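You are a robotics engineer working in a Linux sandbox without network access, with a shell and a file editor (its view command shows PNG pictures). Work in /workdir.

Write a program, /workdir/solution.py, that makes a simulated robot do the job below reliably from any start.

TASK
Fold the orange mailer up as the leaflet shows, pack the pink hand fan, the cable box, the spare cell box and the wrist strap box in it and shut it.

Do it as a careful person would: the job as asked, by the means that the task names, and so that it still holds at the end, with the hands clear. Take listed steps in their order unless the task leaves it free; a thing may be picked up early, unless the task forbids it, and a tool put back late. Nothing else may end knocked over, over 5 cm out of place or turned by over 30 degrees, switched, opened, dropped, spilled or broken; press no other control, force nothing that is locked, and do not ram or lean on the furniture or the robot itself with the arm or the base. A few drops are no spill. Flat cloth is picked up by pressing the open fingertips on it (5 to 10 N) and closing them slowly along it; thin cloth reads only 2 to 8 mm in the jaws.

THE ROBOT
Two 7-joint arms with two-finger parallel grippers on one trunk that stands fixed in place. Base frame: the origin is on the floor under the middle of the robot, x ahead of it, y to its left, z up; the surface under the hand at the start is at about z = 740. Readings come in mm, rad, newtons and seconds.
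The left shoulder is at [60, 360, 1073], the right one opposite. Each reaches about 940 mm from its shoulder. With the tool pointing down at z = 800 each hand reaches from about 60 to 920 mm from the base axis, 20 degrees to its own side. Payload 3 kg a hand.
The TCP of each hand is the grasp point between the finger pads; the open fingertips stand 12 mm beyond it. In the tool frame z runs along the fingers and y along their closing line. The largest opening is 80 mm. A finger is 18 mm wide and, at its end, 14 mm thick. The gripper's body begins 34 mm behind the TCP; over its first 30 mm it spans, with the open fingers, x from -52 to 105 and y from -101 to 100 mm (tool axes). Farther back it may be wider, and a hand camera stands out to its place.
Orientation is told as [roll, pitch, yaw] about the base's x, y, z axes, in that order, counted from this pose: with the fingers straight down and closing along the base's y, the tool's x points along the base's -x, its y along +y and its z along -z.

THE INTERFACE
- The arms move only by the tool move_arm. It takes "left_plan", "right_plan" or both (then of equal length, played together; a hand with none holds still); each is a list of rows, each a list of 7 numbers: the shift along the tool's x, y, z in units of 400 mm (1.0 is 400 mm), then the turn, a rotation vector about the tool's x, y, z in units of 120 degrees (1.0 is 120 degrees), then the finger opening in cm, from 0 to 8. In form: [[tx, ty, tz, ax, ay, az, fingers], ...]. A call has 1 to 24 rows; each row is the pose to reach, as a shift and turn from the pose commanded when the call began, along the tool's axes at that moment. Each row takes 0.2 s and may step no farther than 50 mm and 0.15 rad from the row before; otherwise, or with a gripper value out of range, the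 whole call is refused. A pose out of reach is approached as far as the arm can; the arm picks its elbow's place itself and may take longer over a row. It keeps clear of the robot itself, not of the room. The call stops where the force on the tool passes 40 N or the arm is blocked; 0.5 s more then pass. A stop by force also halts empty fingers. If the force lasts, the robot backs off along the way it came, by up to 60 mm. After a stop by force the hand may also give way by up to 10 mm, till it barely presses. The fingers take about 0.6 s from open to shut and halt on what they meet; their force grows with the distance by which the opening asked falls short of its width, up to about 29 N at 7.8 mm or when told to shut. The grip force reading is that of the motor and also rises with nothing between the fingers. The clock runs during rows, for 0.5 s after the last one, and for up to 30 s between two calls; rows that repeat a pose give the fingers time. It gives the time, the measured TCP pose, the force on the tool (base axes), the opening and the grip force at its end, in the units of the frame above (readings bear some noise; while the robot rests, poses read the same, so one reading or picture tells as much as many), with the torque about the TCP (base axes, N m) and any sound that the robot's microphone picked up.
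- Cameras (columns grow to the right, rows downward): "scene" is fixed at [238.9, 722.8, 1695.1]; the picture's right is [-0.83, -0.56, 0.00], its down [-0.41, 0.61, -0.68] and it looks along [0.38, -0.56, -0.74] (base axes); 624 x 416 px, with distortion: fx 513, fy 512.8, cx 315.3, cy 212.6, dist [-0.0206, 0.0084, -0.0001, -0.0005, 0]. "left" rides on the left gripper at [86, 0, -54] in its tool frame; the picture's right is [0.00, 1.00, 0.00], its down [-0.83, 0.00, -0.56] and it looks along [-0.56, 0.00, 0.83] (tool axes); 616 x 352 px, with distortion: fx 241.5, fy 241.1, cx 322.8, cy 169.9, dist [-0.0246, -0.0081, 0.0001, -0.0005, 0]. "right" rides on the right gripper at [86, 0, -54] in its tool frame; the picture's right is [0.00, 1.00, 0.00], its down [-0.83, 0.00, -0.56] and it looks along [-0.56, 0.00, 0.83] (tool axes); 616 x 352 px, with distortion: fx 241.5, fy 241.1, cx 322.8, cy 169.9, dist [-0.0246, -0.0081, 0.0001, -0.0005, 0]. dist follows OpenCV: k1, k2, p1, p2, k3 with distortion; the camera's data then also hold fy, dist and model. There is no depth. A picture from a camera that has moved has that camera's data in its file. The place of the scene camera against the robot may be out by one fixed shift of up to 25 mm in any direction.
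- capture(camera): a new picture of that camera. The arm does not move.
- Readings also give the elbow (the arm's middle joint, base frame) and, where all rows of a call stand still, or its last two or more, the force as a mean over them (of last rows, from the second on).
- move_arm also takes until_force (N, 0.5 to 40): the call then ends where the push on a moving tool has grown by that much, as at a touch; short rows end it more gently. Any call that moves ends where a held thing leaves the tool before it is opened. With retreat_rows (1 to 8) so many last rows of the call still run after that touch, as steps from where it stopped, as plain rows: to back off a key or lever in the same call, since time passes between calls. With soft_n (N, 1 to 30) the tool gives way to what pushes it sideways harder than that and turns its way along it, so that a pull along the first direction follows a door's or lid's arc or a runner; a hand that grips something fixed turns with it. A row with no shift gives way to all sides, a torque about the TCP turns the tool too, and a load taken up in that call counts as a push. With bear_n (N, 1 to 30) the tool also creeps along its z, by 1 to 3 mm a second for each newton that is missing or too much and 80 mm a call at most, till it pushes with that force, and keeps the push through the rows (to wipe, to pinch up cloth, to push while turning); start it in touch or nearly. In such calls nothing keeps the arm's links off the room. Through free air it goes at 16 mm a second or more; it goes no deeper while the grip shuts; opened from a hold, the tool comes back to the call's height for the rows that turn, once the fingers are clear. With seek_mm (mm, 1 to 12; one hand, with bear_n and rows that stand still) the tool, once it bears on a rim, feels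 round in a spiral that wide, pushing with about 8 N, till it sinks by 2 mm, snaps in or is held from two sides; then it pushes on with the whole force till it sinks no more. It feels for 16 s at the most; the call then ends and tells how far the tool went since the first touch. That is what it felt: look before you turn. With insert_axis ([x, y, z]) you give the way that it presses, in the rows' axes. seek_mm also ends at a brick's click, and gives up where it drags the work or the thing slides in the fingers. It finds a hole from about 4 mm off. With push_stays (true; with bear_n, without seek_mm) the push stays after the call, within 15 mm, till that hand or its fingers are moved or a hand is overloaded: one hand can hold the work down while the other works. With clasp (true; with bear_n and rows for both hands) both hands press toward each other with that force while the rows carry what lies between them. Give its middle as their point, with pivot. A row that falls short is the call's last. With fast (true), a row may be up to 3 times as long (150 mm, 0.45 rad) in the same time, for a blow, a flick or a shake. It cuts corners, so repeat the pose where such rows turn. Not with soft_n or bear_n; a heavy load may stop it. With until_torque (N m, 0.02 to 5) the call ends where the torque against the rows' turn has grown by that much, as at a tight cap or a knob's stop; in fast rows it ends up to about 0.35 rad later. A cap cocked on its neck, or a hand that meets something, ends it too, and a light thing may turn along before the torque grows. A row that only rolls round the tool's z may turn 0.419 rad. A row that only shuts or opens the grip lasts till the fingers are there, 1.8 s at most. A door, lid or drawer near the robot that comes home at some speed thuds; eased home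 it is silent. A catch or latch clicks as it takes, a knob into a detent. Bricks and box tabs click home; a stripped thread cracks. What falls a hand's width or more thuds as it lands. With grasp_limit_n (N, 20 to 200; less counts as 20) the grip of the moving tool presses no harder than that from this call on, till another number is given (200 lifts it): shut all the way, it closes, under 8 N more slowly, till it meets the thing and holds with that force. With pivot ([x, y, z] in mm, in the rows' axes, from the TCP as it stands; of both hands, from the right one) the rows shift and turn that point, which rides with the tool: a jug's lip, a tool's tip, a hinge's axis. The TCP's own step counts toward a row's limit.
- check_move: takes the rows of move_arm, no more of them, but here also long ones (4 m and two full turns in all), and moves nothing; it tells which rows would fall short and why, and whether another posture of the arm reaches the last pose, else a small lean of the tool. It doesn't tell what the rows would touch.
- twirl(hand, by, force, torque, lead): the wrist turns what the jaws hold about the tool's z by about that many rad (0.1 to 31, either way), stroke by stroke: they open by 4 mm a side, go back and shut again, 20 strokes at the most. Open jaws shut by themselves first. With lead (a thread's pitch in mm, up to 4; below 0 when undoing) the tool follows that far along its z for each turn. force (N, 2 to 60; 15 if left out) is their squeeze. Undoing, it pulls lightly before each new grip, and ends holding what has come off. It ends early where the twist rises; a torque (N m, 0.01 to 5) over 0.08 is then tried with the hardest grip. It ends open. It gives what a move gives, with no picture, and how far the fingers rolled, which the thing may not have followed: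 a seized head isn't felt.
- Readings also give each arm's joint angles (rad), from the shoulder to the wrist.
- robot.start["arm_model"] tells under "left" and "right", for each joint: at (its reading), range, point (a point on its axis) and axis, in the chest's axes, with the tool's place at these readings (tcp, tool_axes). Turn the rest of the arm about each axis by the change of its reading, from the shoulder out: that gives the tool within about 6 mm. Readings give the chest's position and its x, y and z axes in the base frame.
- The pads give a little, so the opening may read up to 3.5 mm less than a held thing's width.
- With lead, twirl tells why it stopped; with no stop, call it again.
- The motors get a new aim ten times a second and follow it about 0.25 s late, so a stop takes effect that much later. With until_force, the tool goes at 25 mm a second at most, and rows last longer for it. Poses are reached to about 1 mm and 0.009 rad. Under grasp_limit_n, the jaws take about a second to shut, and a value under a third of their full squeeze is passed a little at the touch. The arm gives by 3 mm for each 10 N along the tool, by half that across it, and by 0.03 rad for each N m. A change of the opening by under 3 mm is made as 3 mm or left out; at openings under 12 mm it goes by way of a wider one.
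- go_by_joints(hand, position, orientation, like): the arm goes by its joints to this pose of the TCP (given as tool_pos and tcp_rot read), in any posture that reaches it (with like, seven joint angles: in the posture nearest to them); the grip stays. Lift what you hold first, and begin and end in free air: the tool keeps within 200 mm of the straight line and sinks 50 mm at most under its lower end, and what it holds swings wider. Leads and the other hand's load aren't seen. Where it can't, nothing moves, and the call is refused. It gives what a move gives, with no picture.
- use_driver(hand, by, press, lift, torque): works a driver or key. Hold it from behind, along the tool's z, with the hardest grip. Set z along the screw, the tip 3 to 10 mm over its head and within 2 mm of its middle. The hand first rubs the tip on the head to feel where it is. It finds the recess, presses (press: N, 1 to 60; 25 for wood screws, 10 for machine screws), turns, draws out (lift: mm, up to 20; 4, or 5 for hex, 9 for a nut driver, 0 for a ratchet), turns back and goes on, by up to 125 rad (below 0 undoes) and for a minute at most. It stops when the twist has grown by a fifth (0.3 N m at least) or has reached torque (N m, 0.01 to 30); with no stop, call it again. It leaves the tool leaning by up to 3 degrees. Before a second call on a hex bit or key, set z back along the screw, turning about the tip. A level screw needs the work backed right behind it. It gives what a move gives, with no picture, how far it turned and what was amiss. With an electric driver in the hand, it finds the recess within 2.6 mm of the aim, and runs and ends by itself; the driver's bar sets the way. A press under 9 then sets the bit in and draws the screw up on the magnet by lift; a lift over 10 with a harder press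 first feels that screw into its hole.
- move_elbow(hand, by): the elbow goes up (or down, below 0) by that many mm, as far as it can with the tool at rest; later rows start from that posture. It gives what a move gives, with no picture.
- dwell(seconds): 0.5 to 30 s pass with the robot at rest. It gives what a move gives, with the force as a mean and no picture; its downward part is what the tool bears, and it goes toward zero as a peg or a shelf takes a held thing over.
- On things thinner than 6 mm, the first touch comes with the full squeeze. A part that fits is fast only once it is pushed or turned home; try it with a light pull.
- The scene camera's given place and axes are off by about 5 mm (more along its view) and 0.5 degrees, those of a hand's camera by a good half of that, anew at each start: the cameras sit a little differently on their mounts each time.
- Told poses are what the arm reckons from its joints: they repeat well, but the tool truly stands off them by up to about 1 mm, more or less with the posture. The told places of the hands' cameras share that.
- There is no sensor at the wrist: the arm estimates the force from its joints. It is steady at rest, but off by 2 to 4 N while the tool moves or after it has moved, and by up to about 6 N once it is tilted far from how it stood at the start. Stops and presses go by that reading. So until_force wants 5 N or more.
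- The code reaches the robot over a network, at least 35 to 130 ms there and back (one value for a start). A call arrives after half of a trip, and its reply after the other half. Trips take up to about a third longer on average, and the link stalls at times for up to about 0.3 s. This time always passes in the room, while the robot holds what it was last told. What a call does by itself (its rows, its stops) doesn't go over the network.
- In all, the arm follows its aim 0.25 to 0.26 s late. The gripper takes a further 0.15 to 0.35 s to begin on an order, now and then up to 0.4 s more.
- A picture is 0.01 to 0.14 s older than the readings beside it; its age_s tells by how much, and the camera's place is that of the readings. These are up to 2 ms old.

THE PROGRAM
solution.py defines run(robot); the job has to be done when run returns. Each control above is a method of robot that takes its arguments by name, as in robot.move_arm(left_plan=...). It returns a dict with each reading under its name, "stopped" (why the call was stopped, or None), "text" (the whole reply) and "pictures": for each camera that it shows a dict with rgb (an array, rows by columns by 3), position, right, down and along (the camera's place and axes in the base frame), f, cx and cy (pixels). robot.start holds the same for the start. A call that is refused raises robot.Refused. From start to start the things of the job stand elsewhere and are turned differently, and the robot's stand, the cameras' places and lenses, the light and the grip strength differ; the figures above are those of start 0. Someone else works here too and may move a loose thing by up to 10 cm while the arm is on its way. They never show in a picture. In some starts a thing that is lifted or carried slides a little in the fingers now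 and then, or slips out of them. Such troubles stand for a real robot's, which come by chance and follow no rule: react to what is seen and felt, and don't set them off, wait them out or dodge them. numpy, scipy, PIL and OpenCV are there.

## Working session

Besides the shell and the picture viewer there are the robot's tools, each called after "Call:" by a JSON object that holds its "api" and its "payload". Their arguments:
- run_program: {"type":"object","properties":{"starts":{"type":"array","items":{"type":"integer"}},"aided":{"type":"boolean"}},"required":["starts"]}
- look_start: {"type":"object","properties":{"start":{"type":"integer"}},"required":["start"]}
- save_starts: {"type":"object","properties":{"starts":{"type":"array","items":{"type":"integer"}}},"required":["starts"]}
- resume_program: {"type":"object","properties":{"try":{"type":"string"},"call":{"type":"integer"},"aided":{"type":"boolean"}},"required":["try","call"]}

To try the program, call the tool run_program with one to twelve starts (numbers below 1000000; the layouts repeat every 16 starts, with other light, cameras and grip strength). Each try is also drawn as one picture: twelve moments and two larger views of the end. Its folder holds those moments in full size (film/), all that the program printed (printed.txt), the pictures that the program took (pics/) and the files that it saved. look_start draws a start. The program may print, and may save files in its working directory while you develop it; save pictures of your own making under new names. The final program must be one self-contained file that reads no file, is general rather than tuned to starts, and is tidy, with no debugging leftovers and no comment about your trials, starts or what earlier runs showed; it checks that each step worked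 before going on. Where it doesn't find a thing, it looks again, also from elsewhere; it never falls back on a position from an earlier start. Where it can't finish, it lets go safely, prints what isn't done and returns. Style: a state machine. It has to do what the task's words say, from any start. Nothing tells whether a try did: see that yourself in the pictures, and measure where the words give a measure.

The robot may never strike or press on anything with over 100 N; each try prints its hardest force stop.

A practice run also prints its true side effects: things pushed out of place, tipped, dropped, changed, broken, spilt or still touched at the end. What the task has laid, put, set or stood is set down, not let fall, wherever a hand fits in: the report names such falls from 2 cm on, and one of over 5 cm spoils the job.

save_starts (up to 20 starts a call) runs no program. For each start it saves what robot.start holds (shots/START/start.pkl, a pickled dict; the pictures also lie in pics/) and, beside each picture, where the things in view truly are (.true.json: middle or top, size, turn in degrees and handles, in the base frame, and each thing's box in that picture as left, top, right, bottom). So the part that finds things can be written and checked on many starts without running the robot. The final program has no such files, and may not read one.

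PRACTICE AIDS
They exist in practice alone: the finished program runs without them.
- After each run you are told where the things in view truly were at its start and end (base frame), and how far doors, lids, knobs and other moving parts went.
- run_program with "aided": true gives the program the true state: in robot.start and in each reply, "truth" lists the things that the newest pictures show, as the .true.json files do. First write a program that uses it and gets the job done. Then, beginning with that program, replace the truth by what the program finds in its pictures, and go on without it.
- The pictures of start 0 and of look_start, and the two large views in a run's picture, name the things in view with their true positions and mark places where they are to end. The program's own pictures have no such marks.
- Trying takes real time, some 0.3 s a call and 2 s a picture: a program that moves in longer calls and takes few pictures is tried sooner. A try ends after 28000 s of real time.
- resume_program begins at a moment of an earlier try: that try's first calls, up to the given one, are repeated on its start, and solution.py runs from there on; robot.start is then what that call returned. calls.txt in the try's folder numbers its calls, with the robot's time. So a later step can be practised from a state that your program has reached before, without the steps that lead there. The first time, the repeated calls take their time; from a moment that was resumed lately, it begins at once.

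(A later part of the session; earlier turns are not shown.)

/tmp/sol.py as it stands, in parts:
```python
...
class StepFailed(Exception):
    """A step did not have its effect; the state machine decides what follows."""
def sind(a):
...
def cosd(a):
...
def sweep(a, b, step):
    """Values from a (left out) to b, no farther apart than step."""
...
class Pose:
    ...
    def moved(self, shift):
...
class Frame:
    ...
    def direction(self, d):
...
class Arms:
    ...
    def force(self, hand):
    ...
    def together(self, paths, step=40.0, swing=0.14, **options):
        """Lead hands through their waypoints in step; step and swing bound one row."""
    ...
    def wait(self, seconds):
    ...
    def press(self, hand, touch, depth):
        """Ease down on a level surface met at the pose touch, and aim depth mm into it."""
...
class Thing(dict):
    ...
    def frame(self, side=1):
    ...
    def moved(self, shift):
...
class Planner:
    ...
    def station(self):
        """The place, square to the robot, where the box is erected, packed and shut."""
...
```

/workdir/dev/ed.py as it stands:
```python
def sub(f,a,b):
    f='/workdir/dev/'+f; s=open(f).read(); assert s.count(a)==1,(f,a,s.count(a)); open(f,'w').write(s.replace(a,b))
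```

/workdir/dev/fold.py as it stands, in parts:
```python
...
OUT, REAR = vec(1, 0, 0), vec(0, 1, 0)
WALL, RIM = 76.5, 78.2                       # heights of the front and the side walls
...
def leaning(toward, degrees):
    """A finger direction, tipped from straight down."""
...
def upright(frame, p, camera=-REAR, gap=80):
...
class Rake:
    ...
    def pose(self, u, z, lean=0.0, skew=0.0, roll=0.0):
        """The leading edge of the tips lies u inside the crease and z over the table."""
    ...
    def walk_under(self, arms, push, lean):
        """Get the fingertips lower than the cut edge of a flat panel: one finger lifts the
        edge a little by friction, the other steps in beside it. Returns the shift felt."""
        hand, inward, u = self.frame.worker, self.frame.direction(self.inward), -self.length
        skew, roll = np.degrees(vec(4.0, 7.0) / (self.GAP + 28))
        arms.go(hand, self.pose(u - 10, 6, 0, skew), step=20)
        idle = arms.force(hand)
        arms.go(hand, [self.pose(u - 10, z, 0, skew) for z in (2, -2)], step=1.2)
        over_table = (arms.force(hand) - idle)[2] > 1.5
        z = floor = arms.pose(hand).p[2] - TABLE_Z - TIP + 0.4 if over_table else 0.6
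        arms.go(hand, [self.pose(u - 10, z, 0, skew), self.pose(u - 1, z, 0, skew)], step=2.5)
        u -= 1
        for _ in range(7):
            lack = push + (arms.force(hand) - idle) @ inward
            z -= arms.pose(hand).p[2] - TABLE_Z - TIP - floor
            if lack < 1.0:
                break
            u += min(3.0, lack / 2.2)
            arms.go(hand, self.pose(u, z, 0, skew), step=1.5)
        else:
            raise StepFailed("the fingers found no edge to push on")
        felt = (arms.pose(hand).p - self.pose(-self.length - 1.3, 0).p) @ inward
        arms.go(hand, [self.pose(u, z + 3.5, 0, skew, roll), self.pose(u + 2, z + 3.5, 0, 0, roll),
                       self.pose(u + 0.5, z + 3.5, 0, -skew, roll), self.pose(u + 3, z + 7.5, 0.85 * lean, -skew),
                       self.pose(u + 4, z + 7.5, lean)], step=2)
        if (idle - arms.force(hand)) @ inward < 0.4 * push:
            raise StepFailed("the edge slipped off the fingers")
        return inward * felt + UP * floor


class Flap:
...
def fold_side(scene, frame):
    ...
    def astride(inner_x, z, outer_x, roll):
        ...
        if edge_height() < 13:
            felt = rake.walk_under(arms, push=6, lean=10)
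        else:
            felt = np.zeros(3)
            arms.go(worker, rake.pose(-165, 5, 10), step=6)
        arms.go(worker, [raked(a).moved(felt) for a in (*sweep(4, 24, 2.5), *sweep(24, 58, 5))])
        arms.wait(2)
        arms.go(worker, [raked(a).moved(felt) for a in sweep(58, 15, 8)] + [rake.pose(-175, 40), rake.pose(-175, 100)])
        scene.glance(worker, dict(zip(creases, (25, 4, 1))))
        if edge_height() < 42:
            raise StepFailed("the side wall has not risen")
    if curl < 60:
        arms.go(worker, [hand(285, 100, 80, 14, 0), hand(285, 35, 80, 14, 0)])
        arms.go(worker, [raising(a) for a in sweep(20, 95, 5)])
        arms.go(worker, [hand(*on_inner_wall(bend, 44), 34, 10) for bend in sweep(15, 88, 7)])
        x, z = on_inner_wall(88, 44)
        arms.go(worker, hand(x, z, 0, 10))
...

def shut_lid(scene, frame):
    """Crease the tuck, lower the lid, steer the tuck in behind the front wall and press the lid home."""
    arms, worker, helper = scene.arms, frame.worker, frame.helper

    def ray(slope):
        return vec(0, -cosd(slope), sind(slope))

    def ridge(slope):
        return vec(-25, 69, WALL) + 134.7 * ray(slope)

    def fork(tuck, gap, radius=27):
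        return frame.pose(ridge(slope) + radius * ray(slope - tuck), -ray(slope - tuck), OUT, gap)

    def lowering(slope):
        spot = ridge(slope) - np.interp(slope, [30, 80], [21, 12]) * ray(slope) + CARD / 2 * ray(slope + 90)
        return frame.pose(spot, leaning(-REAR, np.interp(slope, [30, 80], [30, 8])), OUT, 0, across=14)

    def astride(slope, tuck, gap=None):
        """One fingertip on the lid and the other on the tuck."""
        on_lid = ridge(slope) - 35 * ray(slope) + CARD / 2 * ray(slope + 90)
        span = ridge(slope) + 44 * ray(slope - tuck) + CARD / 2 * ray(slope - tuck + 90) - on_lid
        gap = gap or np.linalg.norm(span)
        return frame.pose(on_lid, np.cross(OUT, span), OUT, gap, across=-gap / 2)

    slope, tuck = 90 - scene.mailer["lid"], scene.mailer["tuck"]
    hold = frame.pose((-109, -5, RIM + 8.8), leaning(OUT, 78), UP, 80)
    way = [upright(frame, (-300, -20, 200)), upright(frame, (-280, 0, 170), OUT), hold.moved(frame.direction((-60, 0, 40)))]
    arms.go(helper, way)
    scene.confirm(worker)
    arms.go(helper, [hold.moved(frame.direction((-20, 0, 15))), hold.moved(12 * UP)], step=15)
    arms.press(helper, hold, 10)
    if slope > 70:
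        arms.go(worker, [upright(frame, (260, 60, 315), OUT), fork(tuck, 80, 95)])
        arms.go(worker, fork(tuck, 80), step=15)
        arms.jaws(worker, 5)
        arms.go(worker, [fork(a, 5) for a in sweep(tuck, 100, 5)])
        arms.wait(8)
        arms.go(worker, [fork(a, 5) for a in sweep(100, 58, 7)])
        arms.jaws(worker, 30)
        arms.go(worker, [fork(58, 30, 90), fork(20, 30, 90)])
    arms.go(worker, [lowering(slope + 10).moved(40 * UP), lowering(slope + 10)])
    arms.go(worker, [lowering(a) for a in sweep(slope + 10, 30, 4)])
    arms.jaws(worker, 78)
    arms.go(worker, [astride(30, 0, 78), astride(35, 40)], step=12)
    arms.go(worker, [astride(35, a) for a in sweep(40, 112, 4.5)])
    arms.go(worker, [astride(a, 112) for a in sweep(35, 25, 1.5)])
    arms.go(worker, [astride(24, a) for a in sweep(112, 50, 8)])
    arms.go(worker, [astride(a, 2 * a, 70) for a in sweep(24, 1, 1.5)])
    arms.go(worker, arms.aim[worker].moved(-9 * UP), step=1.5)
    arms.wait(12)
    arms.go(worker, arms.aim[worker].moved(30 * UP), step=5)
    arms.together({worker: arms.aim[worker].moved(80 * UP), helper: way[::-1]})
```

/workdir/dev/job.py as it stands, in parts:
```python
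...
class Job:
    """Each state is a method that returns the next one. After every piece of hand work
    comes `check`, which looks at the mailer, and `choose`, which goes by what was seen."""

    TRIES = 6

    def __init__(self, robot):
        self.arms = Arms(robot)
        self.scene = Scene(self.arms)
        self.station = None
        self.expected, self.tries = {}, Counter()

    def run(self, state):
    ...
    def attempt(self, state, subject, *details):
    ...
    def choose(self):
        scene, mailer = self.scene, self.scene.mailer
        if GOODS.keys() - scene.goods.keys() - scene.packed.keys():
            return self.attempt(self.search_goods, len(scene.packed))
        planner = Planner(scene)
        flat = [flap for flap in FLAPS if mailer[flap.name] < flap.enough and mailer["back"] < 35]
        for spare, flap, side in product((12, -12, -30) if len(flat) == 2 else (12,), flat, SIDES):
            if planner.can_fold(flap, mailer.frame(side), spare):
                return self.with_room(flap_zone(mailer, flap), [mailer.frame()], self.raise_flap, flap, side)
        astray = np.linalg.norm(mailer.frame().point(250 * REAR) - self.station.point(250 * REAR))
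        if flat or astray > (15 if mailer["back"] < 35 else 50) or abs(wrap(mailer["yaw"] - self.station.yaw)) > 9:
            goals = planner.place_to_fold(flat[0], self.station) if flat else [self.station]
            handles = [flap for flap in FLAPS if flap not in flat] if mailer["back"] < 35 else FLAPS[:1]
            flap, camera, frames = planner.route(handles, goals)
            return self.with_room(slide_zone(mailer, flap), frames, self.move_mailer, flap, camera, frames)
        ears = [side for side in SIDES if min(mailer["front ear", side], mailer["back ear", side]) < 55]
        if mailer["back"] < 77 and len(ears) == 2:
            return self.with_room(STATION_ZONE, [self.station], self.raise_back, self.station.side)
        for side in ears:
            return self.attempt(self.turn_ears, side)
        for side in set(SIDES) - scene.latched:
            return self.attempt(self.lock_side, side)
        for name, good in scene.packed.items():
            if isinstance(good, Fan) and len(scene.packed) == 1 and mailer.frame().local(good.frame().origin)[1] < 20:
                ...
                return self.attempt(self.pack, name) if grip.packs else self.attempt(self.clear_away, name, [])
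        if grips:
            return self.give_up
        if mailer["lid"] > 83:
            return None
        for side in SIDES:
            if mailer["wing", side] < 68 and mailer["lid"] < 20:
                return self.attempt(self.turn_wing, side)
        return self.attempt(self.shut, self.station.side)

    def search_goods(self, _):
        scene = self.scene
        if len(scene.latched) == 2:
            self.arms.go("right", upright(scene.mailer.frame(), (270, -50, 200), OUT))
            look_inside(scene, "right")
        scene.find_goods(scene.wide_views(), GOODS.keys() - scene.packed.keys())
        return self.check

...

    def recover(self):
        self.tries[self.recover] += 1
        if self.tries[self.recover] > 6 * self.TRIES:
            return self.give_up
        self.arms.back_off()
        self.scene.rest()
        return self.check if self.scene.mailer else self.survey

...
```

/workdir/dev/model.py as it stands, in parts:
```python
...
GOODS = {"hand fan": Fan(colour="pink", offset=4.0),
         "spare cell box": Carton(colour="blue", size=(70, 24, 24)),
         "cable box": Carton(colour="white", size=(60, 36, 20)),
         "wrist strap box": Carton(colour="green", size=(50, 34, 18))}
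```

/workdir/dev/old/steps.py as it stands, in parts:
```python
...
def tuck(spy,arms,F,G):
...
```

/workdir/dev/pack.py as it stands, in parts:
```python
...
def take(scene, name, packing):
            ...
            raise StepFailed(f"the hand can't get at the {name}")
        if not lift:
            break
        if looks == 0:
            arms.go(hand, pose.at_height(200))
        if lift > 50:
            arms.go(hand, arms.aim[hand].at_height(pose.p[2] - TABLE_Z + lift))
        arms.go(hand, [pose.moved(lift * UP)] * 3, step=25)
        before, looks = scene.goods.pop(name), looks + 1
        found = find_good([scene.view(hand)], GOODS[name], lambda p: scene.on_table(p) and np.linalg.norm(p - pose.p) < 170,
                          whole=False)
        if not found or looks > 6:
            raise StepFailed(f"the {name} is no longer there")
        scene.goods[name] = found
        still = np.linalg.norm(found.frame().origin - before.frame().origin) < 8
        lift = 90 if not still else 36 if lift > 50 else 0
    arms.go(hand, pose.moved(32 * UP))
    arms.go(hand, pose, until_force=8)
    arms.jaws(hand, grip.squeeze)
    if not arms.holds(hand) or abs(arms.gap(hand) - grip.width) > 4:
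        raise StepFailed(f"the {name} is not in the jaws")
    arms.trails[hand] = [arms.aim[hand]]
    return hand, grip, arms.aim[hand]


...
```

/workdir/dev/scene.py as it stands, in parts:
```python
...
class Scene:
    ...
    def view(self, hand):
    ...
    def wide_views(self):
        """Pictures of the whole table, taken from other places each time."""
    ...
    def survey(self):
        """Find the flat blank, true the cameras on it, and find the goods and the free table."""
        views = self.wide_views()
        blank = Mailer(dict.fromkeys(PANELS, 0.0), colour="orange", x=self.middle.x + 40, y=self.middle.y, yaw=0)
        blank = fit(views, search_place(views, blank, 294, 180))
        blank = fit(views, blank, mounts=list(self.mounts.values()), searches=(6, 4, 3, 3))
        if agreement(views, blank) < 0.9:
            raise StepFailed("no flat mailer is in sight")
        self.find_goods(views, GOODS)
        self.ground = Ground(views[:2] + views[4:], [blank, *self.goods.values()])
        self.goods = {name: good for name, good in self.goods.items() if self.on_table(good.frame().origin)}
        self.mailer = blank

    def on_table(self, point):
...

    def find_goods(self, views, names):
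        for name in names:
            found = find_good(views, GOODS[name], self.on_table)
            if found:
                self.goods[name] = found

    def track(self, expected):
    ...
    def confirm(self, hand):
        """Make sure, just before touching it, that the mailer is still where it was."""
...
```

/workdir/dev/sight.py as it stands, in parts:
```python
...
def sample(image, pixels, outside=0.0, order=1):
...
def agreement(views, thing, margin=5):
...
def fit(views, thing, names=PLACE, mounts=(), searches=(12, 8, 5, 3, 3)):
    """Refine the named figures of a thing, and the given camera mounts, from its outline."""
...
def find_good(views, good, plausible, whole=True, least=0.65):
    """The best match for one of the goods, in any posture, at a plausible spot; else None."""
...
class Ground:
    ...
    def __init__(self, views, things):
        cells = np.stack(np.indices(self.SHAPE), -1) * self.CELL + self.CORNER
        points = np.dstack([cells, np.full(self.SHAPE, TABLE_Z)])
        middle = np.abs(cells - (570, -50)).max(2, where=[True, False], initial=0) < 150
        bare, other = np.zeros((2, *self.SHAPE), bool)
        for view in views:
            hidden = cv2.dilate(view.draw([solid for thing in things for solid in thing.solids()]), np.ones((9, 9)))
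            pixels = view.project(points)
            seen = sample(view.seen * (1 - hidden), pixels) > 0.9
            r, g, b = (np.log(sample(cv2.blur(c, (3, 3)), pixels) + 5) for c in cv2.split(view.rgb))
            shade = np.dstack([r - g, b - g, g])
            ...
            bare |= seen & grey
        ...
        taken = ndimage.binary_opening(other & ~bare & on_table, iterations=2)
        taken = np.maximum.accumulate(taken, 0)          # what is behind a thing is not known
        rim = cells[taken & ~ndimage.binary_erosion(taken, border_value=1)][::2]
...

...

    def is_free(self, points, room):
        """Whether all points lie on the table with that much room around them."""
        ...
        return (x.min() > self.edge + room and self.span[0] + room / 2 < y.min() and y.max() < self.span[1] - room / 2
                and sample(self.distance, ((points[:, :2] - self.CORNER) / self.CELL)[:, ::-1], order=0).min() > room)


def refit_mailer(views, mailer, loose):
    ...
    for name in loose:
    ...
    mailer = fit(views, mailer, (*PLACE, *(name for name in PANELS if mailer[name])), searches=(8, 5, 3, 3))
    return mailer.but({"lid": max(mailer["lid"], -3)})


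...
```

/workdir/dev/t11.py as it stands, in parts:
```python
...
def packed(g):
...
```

```bash
cd /workdir/dev; python - <<'E'
from ed import sub
sub('fold.py','(25, 4, 1)','(19, 6, 7)')
# 3. take: also from the last estimate
sub('pack.py','''        before, looks = scene.goods.pop(name), looks + 1
        found = find_good([scene.view(hand)], GOODS[name], lambda p: scene.on_table(p) and np.linalg.norm(p - pose.p) < 170,
                          whole=False)
        if not found or looks > 6:
            raise StepFailed(f"the {name} is no longer there")
        scene.goods[name] = found
        still = np.linalg.norm(found.frame().origin - before.frame().origin) < 8
        lift = 90 if not still else 36 if lift > 50 else 0
''','''        looks += 1
        if looks > 7:
            raise StepFailed(f"the {name} does not keep its place")
        lift = 90 if scene.follow(hand, name) > 8 else 36 if lift > 50 else 0
''')
sub('scene.py','''    def find_goods(self, views, names):
        for name in names:
            found = find_good(views, GOODS[name], self.on_table)
            if found:
                self.goods[name] = found
''','''    def on_bare_table(self, point):
        return self.on_table(point) and not (self.ground and self.ground.is_covered(point))

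    def missing(self):
        return [name for name in GOODS if name not in self.goods and name not in self.packed]

    def find_goods(self, views):
        for name in self.missing():
            found = find_good(views, GOODS[name], self.on_bare_table) or find_good(views, GOODS[name], self.on_table)
            if found:
                self.goods[name] = found

    def follow(self, hand, name):
        """Look at one of the goods from close by. Returns how far it is from where it was thought to be."""
        views, before = [self.view(hand)], self.goods.pop(name)
        there = before.frame().origin
        nearby = find_good(views, GOODS[name], lambda p: self.on_bare_table(p) and np.linalg.norm(p - there) < 170, whole=False)
        found = max(fit(views, before, searches=(8, 5, 3, 3)), nearby or before, key=lambda good: agreement(views, good, 10))
        if agreement(views, found, 10) < 0.65:
            raise StepFailed(f"the {name} is no longer there")
        self.goods[name] = found
        return np.linalg.norm(found.frame().origin - there)
''')
sub('scene.py','self.find_goods(views, GOODS)','self.find_goods(views)')
sub('job.py','scene.find_goods(scene.wide_views(), GOODS.keys() - scene.packed.keys())','scene.find_goods(scene.wide_views())')
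sub('job.py','if GOODS.keys() - scene.goods.keys() - scene.packed.keys():','if scene.missing():')
sub('sight.py','''        taken = np.maximum.accumulate(taken, 0) ''','''        self.covered = ndimage.binary_closing(taken, iterations=3)
        taken = np.maximum.accumulate(taken, 0) ''')
sub('sight.py','''    def is_free(self, points, room):''','''    def look_up(self, grid, points):
        return sample(grid, ((np.atleast_2d(points)[:, :2] - self.CORNER) / self.CELL)[:, ::-1], order=0)

    def is_covered(self, point):
        return self.look_up(self.covered, point)[0]

    def is_free(self, points, room):''')
sub('sight.py','sample(self.distance, ((points[:, :2] - self.CORNER) / self.CELL)[:, ::-1], order=0).min() > room','self.look_up(self.distance, points).min() > room')
sub('job.py','''ears = [side for side in SIDES if min(mailer["front ear", side], mailer["back ear", side]) < 55]''',
'''ears = [s for s in SIDES if min(mailer["front ear", s], mailer["back ear", s]) < 55 and mailer["outer", s] < 15]''')
# 5. shut
sub('fold.py','''def shut_lid(scene, frame):
    """Crease the tuck, lower the lid, steer the tuck in behind the front wall and press the lid home."""
    arms, worker, helper = scene.arms, frame.worker, frame.helper

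    def ray(slope):
        return vec(0, -cosd(slope), sind(slope))

    def ridge(slope):
        return vec(-25, 69, WALL) + 134.7 * ray(slope)

''','''def ray(slope):
    """The direction of a lid that rises at this slope from its hinge."""
    return vec(0, -cosd(slope), sind(slope))


def ridge(slope, x=-25):
    """A point on the crease between lid and tuck."""
    return vec(x, 69, WALL) + 134.7 * ray(slope)


def hold_box(scene, frame):
    """Lay the helper's fingertips on a side wall, just outside the lid's swing. Returns the way back."""
    arms, helper = scene.arms, frame.helper
    hold = frame.pose((-107.5, -5, RIM + 9), leaning(OUT, 82), UP, 80)
    way = [upright(frame, (-300, -20, 200)), upright(frame, (-280, 0, 170), OUT), hold.moved(frame.direction((-60, 0, 40)))]
    arms.go(helper, way)
    scene.confirm(frame.worker)
    arms.go(helper, [hold.moved(frame.direction((-20, 0, 15))), hold.moved(12 * UP)], step=15)
    arms.press(helper, hold, 10)
    return way[::-1]


def reopen_lid(scene, frame):
    """Lift a lid whose tuck has missed the box, with a finger under the tuck."""
    arms, worker = scene.arms, frame.worker

    def under_tuck(slope, x=76):
        return frame.pose(ridge(slope, x) + 5 * ray(slope) + 46 * ray(slope - 90), leaning(-OUT, 78), UP, 0)

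    way_back, slope = hold_box(scene, frame), max(90 - scene.mailer["lid"], 25)
    way = [upright(frame, (300, -20, 200), gap=0), upright(frame, (280, 0, 200), -OUT, 0)]
    arms.go(worker, [*way, under_tuck(slope, 150)])
    arms.go(worker, under_tuck(slope), step=10)
    arms.go(worker, [under_tuck(a) for a in sweep(slope, 125, 4)])
    arms.wait(6)
    arms.go(worker, [under_tuck(a) for a in sweep(125, 65, 6)] + [under_tuck(65, 170)], step=20)
    arms.together({worker: way[::-1], frame.helper: way_back})


def shut_lid(scene, frame):
    """Crease the tuck, lower the lid, steer the tuck in behind the front wall and press the lid home."""
    arms, worker, helper = scene.arms, frame.worker, frame.helper

''')
sub('fold.py','''    hold = frame.pose((-109, -5, RIM + 8.8), leaning(OUT, 78), UP, 80)
    way = [upright(frame, (-300, -20, 200)), upright(frame, (-280, 0, 170), OUT), hold.moved(frame.direction((-60, 0, 40)))]
    arms.go(helper, way)
    scene.confirm(worker)
    arms.go(helper, [hold.moved(frame.direction((-20, 0, 15))), hold.moved(12 * UP)], step=15)
    arms.press(helper, hold, 10)
    if slope > 70:''','''    way_back = hold_box(scene, frame)
    if slope > 70:''')
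sub('fold.py','''    arms.go(worker, [astride(a, 112) for a in sweep(35, 25, 1.5)])''','''    if arms.force(helper)[2] < 8:
        raise StepFailed("the box is no longer held")
    arms.go(worker, [astride(a, 112) for a in sweep(35, 25, 1.5)])''')
sub('fold.py','helper: way[::-1]})\n','helper: way_back})\n')
sub('job.py','''        return self.attempt(self.shut, self.station.side)
''','''        slope = 90 - mailer["lid"]
        if slope < 50 and (ridge(slope) + 68.6 * ray(slope - mailer["tuck"]))[1] < -80:
            return self.attempt(self.reopen, self.station.side)
        return self.attempt(self.shut, self.station.side)
''')
sub('job.py','''    def recover(self):''','''    def reopen(self, side):
        self.expected = {"lid": 18}
        reopen_lid(self.scene, self.scene.mailer.frame(side))
        return self.check

    def recover(self):''')
E
ls ../runs/068_start57/state*; cat ../runs/068_start57/calls.txt | sed -n '505,510p'; python -c "import wrap"; ./use "resume=('068_start57',508),maxrec=3"
```

```text
../runs/068_start57/state013.pkl
../runs/068_start57/state034.pkl
../runs/068_start57/state053.pkl
../runs/068_start57/state073.pkl
../runs/068_start57/state092.pkl
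../runs/068_start57/state104.pkl
../runs/068_start57/state123.pkl
../runs/068_start57/state137.pkl
../runs/068_start57/state164.pkl
../runs/068_start57/state193.pkl
../runs/068_start57/state222.pkl
../runs/068_start57/state265.pkl
../runs/068_start57/state312.pkl
../runs/068_start57/state341.pkl
../runs/068_start57/state356.pkl
../runs/068_start57/state384.pkl
../runs/068_start57/state412.pkl
../runs/068_start57/state440.pkl
../runs/068_start57/state457.pkl
../runs/068_start57/state474.pkl
../runs/068_start57/state508.pkl
../runs/068_start57/state534.pkl
../runs/068_start57/state560.pkl
../runs/068_start57/state587.pkl
../runs/068_start57/state613.pkl
../runs/068_start57/state639.pkl
505 965.4 s capture
506 967.0 s move_arm
507 967.1 s capture
508 967.2 s capture
509 972.9 s move_arm
510 976.0 s move_arm
```

Call:
{"api": "resume_program", "payload": {"try": "068_start57", "call": 508, "aided": true}}

```text
start 57: the program ran to its end; ended at 1124 s after 60 calls; force stops 3, the hardest at 40 N; side effects: none; picture: runs/071_start57/film.png
truly, at the start (base frame, mm): orange mailer middle [528.0, -112.0, 741.0], turned 47.0 degrees; pink hand fan middle [613.0, 361.0, 765.0], turned 32.0 degrees; orange mailer inside top [526.0, -110.0, 743.0], turned 47.0 degrees; cable box middle [598.0, -365.0, 750.0], turned 81.0 degrees; spare cell box middle [684.0, -410.0, 752.0], turned 109.0 degrees; wrist strap box middle [705.0, -336.0, 749.0], turned -9.0 degrees; orange mailer left front ear middle [509.0, -288.0, 741.0], turned to -0.0 degrees (shut 90.0, open 0.0); orange mailer left wall top middle [398.0, -253.0, 741.0], turned to 0.0 degrees (shut 90.0, open 0.0); orange mailer left inner wall middle [370.0, -282.0, 741.0], turned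 to 0.0 degrees (shut 90.0, open 0.0); orange mailer left outer wall middle [426.0, -223.0, 741.0], turned to 0.0 degrees (shut 90.0, open 0.0); orange mailer right back ear middle [548.0, 63.0, 741.0], turned to 0.0 degrees (shut 90.0, open 0.0); orange mailer right lid wing middle [462.0, 128.0, 741.0], turned to 0.0 degrees (shut 90.0, open 0.0); orange mailer back wall middle [450.0, -40.0, 741.0], turned to -0.0 degrees (shut 90.0, open 0.0); orange mailer lid middle [374.0, 32.0, 741.0], turned to -0.0 degrees (shut 90.0, open 0.0); orange mailer left back ear middle [355.0, -144.0, 741.0], turned to 0.0 degrees (shut 90.0, open 0.0); orange mailer right outer wall middle [631.0, -2.0, 741.0], turned to -0.0 degrees (shut 90.0, open 0.0)
truly, at the end (base frame, mm): orange mailer right wall top middle [498.0, -161.0, 817.0], turned to 88.8 degrees (shut 90.0, open 0.0); orange mailer left wall top middle [496.0, 59.0, 816.0], turned to 94.7 degrees (shut 90.0, open 0.0); orange mailer right outer wall middle [498.0, -165.0, 779.0], turned to 89.6 degrees (shut 90.0, open 0.0); orange mailer left outer wall middle [496.0, 62.0, 779.0], turned to 89.7 degrees (shut 90.0, open 0.0); orange mailer left lid wing middle [497.0, 52.0, 786.0], turned to 88.3 degrees (shut 90.0, open 0.0); orange mailer right inner wall middle [498.0, -157.0, 780.0], turned to 90.6 degrees (shut 90.0, open 0.0); orange mailer left inner wall middle [496.0, 56.0, 779.0], turned to 85.6 degrees (shut 90.0, open 0.0); orange mailer lid middle [497.0, -51.0, 814.0], turned to 91.2 degrees (shut 90.0, open 0.0); orange mailer front wall middle [427.0, -52.0, 779.0], turned to 89.3 degrees (shut 90.0, open 0.0); mailer leaflet middle [881.0, 347.0, 873.0], turned -99.0 degrees
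truly, parts that move: orange mailer left front ear turns from 90 (shut) to 0 (open) degrees: -0 at the start, -19 to 137.9 on the way, 89.6 at the end; orange mailer left wall top turns from 90 (shut) to 0 (open) degrees: 0 at the start, 0 to 99.2 on the way, 94.7 at the end; orange mailer left inner wall turns from 90 (shut) to 0 (open) degrees: 0 at the start, 0 to 108.4 on the way, 85.6 at the end; orange mailer left outer wall turns from 90 (shut) to 0 (open) degrees: 0 at the start, -0.8 to 90.3 on the way, 89.7 at the end; orange mailer right back ear turns from 90 (shut) to 0 (open) degrees: 0 at the start, -24.2 to 137.2 on the way, 89.6 at the end; orange mailer right lid wing turns from 90 (shut) to 0 (open) degrees: 0 at the start, 0 to 145.2 on the way, 89.2 at the end; orange mailer back wall turns from 90 (shut) to 0 (open) degrees: -0 at the start, -0 to 146.3 on the way, 90.8 at the end; orange mailer lid turns from 90 (shut) to 0 (open) degrees: -0 at the start, -24.4 to 91.2 on the way, 91.2 at the end
```

```bash
cd /workdir; dev/l | cut -c1-150
```

```text
runs/071_start57
0  l[-308.8,2.0,271.4]F[1,1,0]g80 r[298.2,2.5,272.4]F[-2,0,-1]g80 M[497,-52,741]-90t0 Lin=86 Lout=90 Ltop=93 Lw=89 Rbe=90 Rfe=90 Rin=90 Rout=90 Rtop=8
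## 508 reopen(1) t=967
509  l[-286.4,-5.5,187.3]F[1,0,1]g80 Lbe=90 Lfe=90 lid=58
510  l[-181.8,-6.4,128.7]F[2,-3,0]g80 B=91 F=91 tuck=32
512  l[-121.8,-6.8,100.3]F[2,-2,-1]g80 
513  l[-121.7,-6.6,95.3]F[2,-2,-2]g80 
514  l[-122.2,-7.0,87.8]F[2,0,25]g80 
515  r[282.6,-3.7,212.5]F[0,-1,0]g0 
516  r[160.8,-75.3,112.3]F[0,1,0]g0 
517  r[86.5,-75.9,112.3]F[2,0,0]g0 
518  r[87.7,90.7,224.4]F[1,0,-2]g0 M[497,-51,743]-90t1 Lw=85 Rw=86 lid=-17
519  r[87.6,110.3,220.5]F[1,-2,1]g0 lid=-24 tuck=31
520  l[-121.2,-7.4,87.8]F[2,-2,24]g80 r[87.7,110.2,220.6]F[1,-2,1]g0 M[497,-51,741]-90t0 
521  r[181.7,-33.0,186.4]F[-2,1,0]g0 B=89
522  l[-280.9,-2.1,182.2]F[1,0,0]g80 r[299.2,-19.8,212.4]F[-1,1,0]g0 
523  l[-301.4,-22.2,212.2]F[2,1,0]g80 r[299.4,-19.8,212.3]F[-1,1,0]g0 
524  l[-304.3,-91.1,272.5]F[1,0,0]g80 r[303.4,-91.2,272.0]F[0,0,0]g80  rsw30
527  l[-304.5,18.2,272.1]F[1,1,-1]g80 r[303.0,17.9,270.9]F[0,1,1]g80  rsw18
528  r[302.0,19.0,272.2]F[1,-2,0]g80 
529  l[-303.8,19.3,272.1]F[0,1,0]g80 
530  l[-303.8,19.4,272.2]F[0,1,0]g80 r[302.0,19.1,272.2]F[0,-1,0]g80 
  seen 497,-50,-90 agree 0.90 err 0.3,0.9,0.3 lid=-3/nan
## 532 shut(1) t=1028
533  l[-284.0,-4.4,186.7]F[2,-1,0]g80 lid=-5
534  l[-179.9,-5.4,129.3]F[0,-2,-1]g80 
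536  l[-120.0,-5.7,101.3]F[1,-2,-2]g80  lsw16
537  l[-120.4,-5.5,95.1]F[1,-2,-1]g80  lsw16
538  l[-120.6,-5.8,87.7]F[2,3,26]g80  lsw16
539  r[-25.6,25.6,304.8]F[-1,-2,-2]g80 
540  r[-26.0,57.9,245.6]F[-2,-1,-1]g80 
541  r[-25.1,57.8,245.0]F[-1,-2,-1]g5 lid=-3 tuck=33
542  r[-26.2,37.5,207.7]F[0,-2,2]g5 lid=-0 tuck=95
543  l[-120.6,-6.0,87.7]F[2,2,26]g80 r[-26.3,37.2,207.5]F[0,-2,3]g6  lsw16
544  r[-25.6,44.7,234.1]F[-2,-1,-2]g5 tuck=49
545  r[-25.4,44.2,233.1]F[-1,-2,-1]g30 tuck=46
546  r[-25.3,46.6,308.2]F[-1,-2,-1]g30 
547  r[-27.2,113.6,205.9]F[1,-2,1]g0 lid=1
548  r[-25.5,-10.2,138.5]F[-1,1,3]g0 B=91 Lw=89 lid=58 rsw13
549  r[-25.9,-10.5,139.2]F[-1,-1,3]g78 lid=57 rsw13
550  r[-25.9,-46.5,155.6]F[-1,1,1]g76 Rw=89 lid=54 tuck=45
551  r[-26.1,-39.8,134.0]F[-1,-5,3]g48 lid=56 tuck=109
552  r[-25.7,-47.8,115.2]F[-2,-2,2]g48 lid=65
553  r[-25.3,-58.3,128.7]F[-2,2,0]g71 F=88 tuck=104
554  r[-25.8,-65.8,92.5]F[-1,0,4]g71 Ltop=95 lid=88 tuck=92
555  r[-25.9,-65.6,86.3]F[2,-3,11]g70 lid=91 tuck=89
556  l[-120.6,-6.3,87.7]F[2,1,27]g80 r[-25.9,-65.4,86.3]F[1,-3,11]g71  lsw16
557  r[-25.6,-66.0,112.4]F[-2,0,-1]g71 
558  l[-295.8,-11.1,205.4]F[2,1,0]g80 r[-26.8,-64.8,193.1]F[0,-1,1]g71 M[497,-51,741]-89t0 
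559  l[-301.1,-15.7,212.4]F[2,1,0]g80 r[-26.7,-64.6,193.0]F[0,0,0]g71 
560  l[-305.6,-84.5,271.4]F[1,2,-2]g80 r[300.7,-95.0,271.8]F[-2,0,-1]g80 
563  l[-303.8,26.1,272.3]F[0,0,0]g80 r[302.1,15.4,272.4]F[0,-2,0]g80 
564  r[302.3,15.2,271.6]F[0,0,1]g80 
565  l[-303.7,25.6,271.8]F[0,1,-1]g80 
566  l[-303.6,25.7,271.9]F[0,1,0]g80 r[302.6,15.3,271.5]F[0,-2,-1]g80 
  seen 497,-50,-89 agree 0.96 err -0.2,1.2,-0.2 lid=87/nan tuck=89/nan Rw=73/89 Lw=86/88
## end 568
```

```bash
cd /workdir/dev; python - <<'E'
from ed import sub
sub('fold.py','sweep(slope, 125, 4)','sweep(slope, 112, 4)')
sub('fold.py','sweep(125, 65, 6)] + [under_tuck(65, 170)]','sweep(112, 60, 6)] + [under_tuck(60, 170)]')
sub('job.py','{"lid": 18}','{"lid": 8}')
sub('sight.py','max(mailer["lid"], -3)','max(mailer["lid"], -5)')
E
cd ../runs; awk '/^## 13 /{c=1} /^## 92/{c=0} c' 068_start57/log.txt | grep -v 'g80 r.*g80 $' | cut -c1-160 | head -60; echo; awk '/^## 13 /{c=1} /^## 106/{c=0} c' 068_start48/log.txt | grep -v 'g80 r.*g80 $' | cut -c1-130 | head -70
```

```text
## 13 raise_flap(front) t=22
14  l[-12.6,50.7,44.6]F[-1,0,0]g80 r[13.1,-163.1,51.6]F[0,0,0]g50 
16  l[-12.4,50.7,24.2]F[-1,0,1]g80 
17  l[-12.2,51.2,17.2]F[-2,-4,20]g80 
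18  r[13.2,-162.3,18.2]F[-1,0,0]g50 
19  r[13.9,-162.5,12.5]F[-1,3,5]g50 
20  r[12.7,-155.0,12.8]F[-1,-5,0]g50 
21  r[12.4,-154.0,14.5]F[0,-7,-1]g50 M[528,-111,741]47t0 F=1
22  r[12.4,-153.8,13.2]F[0,-11,1]g50 
23  r[9.1,-155.1,14.7]F[0,1,1]g50 M[527,-110,741]48t0  !stopped in row 3 (left hand): the force on the tool passed its limit at 40 N (the readings are from afte
## FAIL raise_flap(front): stopped in row 3 (left hand): the force on the tool passed its limit at 40 N (the readings are from after the stop); the commanded po
## 23 recover t=37
24  r[9.3,-154.8,14.6]F[0,0,0]g50 
25  r[7.1,-154.8,69.2]F[-1,0,-1]g50 
26  l[-12.4,51.1,17.5]F[-1,0,-1]g80 
27  l[-11.9,67.7,69.2]F[0,2,-1]g80 
28  l[-11.2,68.0,300.3]F[-1,-2,0]g80 r[6.4,-155.5,299.9]F[0,0,-1]g50 
29  l[240.1,186.9,270.8]F[-2,0,-1]g80 r[-211.1,-218.9,270.9]F[0,2,-2]g80  lJ3=-1.37
30  l[239.9,187.3,271.4]F[-1,-1,1]g80 
  seen 525,-109,48 agree 0.98 err -1.6,0.5,-0.2 F=0/1
## 34 raise_flap(front) t=53
35  l[-12.9,51.7,44.7]F[0,1,0]g80 r[10.8,-162.1,52.1]F[0,0,0]g50 
37  l[-12.4,52.1,23.4]F[0,0,0]g80 
38  l[-12.6,52.3,17.3]F[-1,-3,19]g80 
39  r[11.4,-161.3,17.3]F[0,0,2]g50 
40  r[11.8,-161.8,12.6]F[-2,1,7]g50 
41  r[11.2,-154.5,13.1]F[-1,-3,-1]g50 
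42  r[10.7,-154.0,13.8]F[0,-8,-1]g50 
43  r[11.9,-155.3,13.0]F[-1,0,0]g50 M[525,-109,741]48t0  !stopped in row 2 (left hand): the force on the tool passed its limit at 40 N (the readings are from af
## FAIL raise_flap(front): stopped in row 2 (left hand): the force on the tool passed its limit at 40 N (the readings are from after the stop); the commanded po
## 43 recover t=68
44  r[11.9,-155.3,13.1]F[-1,0,0]g50 
45  r[11.4,-155.2,68.1]F[0,0,-2]g50 
46  l[-11.6,51.3,17.6]F[0,-1,0]g80 
47  l[-11.2,67.9,69.0]F[-1,-1,-1]g80 
48  l[-11.6,68.3,300.0]F[-1,-1,0]g80 r[11.5,-155.2,300.2]F[-1,0,-2]g50 
  seen 524,-108,48 agree 0.98 err -1.4,1.0,0.0 F=0/nan
## 53 raise_flap(front) t=80
54  l[-13.4,51.5,44.6]F[-1,0,0]g80 r[11.5,-161.9,52.3]F[0,0,0]g50 
56  l[-12.2,52.4,23.1]F[-1,-1,0]g80 
57  l[-12.7,52.2,17.2]F[-2,-3,21]g80  LOW12:cam
58  r[12.7,-161.9,18.3]F[-1,0,1]g50 
59  r[12.5,-161.1,12.6]F[-1,2,6]g50 
60  r[11.9,-154.1,13.8]F[0,-3,0]g50 
61  r[11.9,-153.7,13.7]F[0,-7,-1]g50 
62  r[11.6,-155.5,13.1]F[0,0,0]g50 M[524,-107,741]48t0  !stopped in row 2 (left hand): the force on the tool passed its limit at 40 N (the readings are from aft
## FAIL raise_flap(front): stopped in row 2 (left hand): the force on the tool passed its limit at 40 N (the readings are from after the stop); the commanded po
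## 62 recover t=94
63  r[11.3,-155.7,13.1]F[0,0,0]g50 
64  r[11.3,-155.6,68.7]F[-1,1,-1]g50 
65  l[-13.4,50.6,17.6]F[-2,0,1]g80 
66  l[-12.8,67.3,69.1]F[-1,0,0]g80 
67  l[-13.3,68.2,299.7]F[-1,-1,0]g80 r[10.8,-155.3,301.1]F[0,2,0]g50 
68  l[237.4,186.7,270.8]F[-1,-2,1]g80 r[-213.4,-221.1,272.1]F[2,0,0]g80  lJ3=-1.30
69  l[238.3,185.6,271.2]F[0,0,1]g80 
  seen 522,-107,48 agree 0.98 err -1.9,0.4,0.2 F=0/nan
## 73 raise_flap(front) t=109
74  l[-13.7,51.8,44.6]F[0,-1,1]g80 r[11.0,-162.6,52.1]F[0,1,0]g50 
76  l[-13.6,51.6,24.3]F[-1,-1,0]g80 
77  l[-13.8,52.4,17.2]F[-3,-3,19]g80 

## 13 raise_flap(front) t=22
14  l[-12.3,50.4,45.1]F[1,0,-2]g80 r[12.0,-163.7,52.7]F[0,0,1]g50 
16  l[-12.4,51.1,23.7]F[-1,-1,-1]g80 
17  l[-12.2,50.8,17.5]F[1,0,21]g80 
18  r[13.2,-163.6,18.3]F[0,0,0]g50 
19  r[13.7,-163.2,11.0]F[0,0,1]g50 
20  r[12.7,-154.8,13.7]F[1,-2,0]g50 
21  r[12.8,-154.3,13.6]F[-1,-10,5]g50 
22  r[12.9,-154.2,13.3]F[1,-12,8]g50 
23  r[8.4,-156.2,14.7]F[-1,1,0]g50 M[475,-23,741]-71t0 F=1 !stopped in row 8 (left hand): the force on the tool passed its limit a
## FAIL raise_flap(front): stopped in row 8 (left hand): the force on the tool passed its limit at 40 N (the readings are from aft
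## 23 recover t=38
24  l[-12.7,49.3,17.6]F[-1,-1,-1]g80 
25  l[-13.0,64.8,69.1]F[0,0,-3]g80 
26  r[8.8,-156.4,14.7]F[-1,1,0]g50 
27  r[7.6,-159.5,69.6]F[-1,1,-2]g50 
28  l[-12.4,65.6,299.4]F[0,0,-3]g80 r[7.4,-158.8,299.4]F[-1,0,0]g50 
  seen 475,-21,-71 agree 0.98 err -0.4,2.1,-0.5 F=0/nan
## 33 raise_flap(front) t=50
34  l[-12.8,50.9,44.2]F[0,0,-3]g80 r[8.1,-163.2,51.6]F[0,0,1]g50 
36  l[-12.7,51.2,23.3]F[0,0,-2]g80 
37  l[-13.1,51.1,17.4]F[1,0,22]g80 
38  r[8.9,-164.2,17.2]F[-1,0,1]g50 
39  r[9.3,-163.7,9.8]F[0,0,1]g50 
40  r[8.7,-160.7,12.2]F[-4,-18,4]g49 
41  r[9.0,-154.4,18.2]F[0,-5,0]g50 F=6
## FAIL raise_flap(front): the edge slipped off the fingers
## 41 recover t=64
42  r[8.9,-154.3,18.2]F[0,-5,0]g50 
43  r[8.5,-158.4,72.9]F[-1,0,-1]g50 F=0
44  l[-13.1,51.3,17.4]F[1,0,22]g80 
45  l[-15.8,65.0,57.6]F[0,-1,-3]g80 M[475,-22,741]-71t0 
46  l[-15.6,65.0,299.6]F[0,0,-4]g80 r[10.2,-157.1,299.6]F[0,1,-1]g50 
47  l[-280.0,115.1,271.2]F[0,0,-2]g80 r[293.0,-81.9,271.3]F[-2,0,1]g80  rJ3=-1.25
48  r[292.3,-81.9,271.8]F[-1,0,1]g80 
  seen 475,-21,-71 agree 0.98 err 0.4,0.7,-0.4 F=0/nan
## 52 raise_flap(front) t=79
53  l[-11.4,51.4,45.0]F[0,0,-2]g80 r[10.3,-163.2,52.0]F[0,0,1]g50 
55  l[-11.5,51.3,23.3]F[0,-1,-1]g80 
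56  l[-11.5,50.9,17.4]F[1,-2,21]g80 
57  r[10.3,-163.7,18.6]F[-1,-1,0]g50 
58  r[10.6,-163.3,10.0]F[0,-1,0]g50 
59  r[10.6,-162.1,12.4]F[-1,-20,5]g49 
60  r[10.4,-152.1,18.9]F[-1,0,0]g50 
## FAIL raise_flap(front): the edge slipped off the fingers
## 60 recover t=93
61  r[10.5,-152.3,18.7]F[-2,0,0]g50 
62  r[10.7,-158.5,73.4]F[1,0,0]g50 
63  l[-11.5,50.9,17.4]F[1,-1,21]g80 
64  l[-15.2,65.0,57.8]F[-1,-1,-3]g80 
65  l[-14.9,65.7,299.3]F[0,0,-3]g80 r[10.2,-157.8,300.6]F[-1,0,0]g50 
  seen 475,-21,-71 agree 0.98 err 0.2,1.2,-0.4 F=0/nan
## 70 raise_flap(front) t=105
71  l[-12.1,51.4,45.4]F[0,0,-2]g80 r[9.5,-163.2,51.5]F[0,2,1]g50 
73  l[-12.1,50.9,23.5]F[1,0,-1]g80 
74  l[-12.1,50.7,17.4]F[1,-2,21]g80 
75  r[10.7,-163.3,17.5]F[0,0,1]g50 
76  r[10.1,-163.2,9.8]F[0,1,0]g50 
77  r[10.5,-161.5,12.4]F[-1,-17,4]g49 
78  r[10.2,-154.0,18.8]F[0,-11,-1]g50 F=7
79  r[10.4,-44.4,55.7]F[0,0,1]g50 F=-0
80  r[11.5,-35.1,44.2]F[-1,-1,1]g50 
81  l[-12.2,50.9,17.4]F[1,-2,22]g80 r[11.4,-35.1,44.1]F[-1,-1,0]g50 
82  r[10.5,-130.7,63.1]F[1,0,0]g50 
83  l[-16.3,49.0,130.1]F[-1,0,-3]g80 r[10.0,-130.7,129.5]F[0,0,0]g50  rJ3=-1.61
84  l[-279.9,119.0,271.2]F[0,1,-2]g80 r[292.0,-79.4,271.8]F[0,-1,1]g80  rJ3=-1.30
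85  r[292.6,-79.2,271.8]F[0,0,0]g80 
  seen 475,-21,-71 agree 0.98 err 0.2,1.2,-0.4 F=0/nan
## 88 raise_flap(front) t=150
89  l[-12.0,51.3,44.7]F[1,-1,-2]g80 r[9.4,-162.6,52.1]F[-1,0,1]g50 
```

```bash
cd /workdir/dev; python - <<'E'
from ed import sub
sub('fold.py','if over_table else 0.6','if over_table else 1.4')
sub('job.py','TRIES = 6','TRIES = 8')
sub('job.py','> 6 * self.TRIES','> 5 * self.TRIES')
E
python t10.py 068_start5 2>&1 | tail; ./use "maxrec=6"
```

```text
068_start50 10s edge 400.0 [-525.  585.] e 0,-0,-0 hand2/-1 spar2/0 cabl3/-1 wris2/-1
068_start54 9s edge 350.0 [-575.  535.] e -0,0,-0 hand1/-0 spar2/0 cabl2/-1 wris1/0
068_start56 8s edge 250.0 [-530.  740.] e 0,-2,-0 hand3/-1 spar1/1 cabl2/-0 wris2/1
068_start57 7s edge 345.0 [-525.  740.] e 0,1,0 hand2/-0 spar5/0 cabl2/1 wris3/1
068_start58 8s edge 395.0 [-425.  735.] e -1,0,0 hand2/-0 spar2/0 cabl2/2 wris3/1
```

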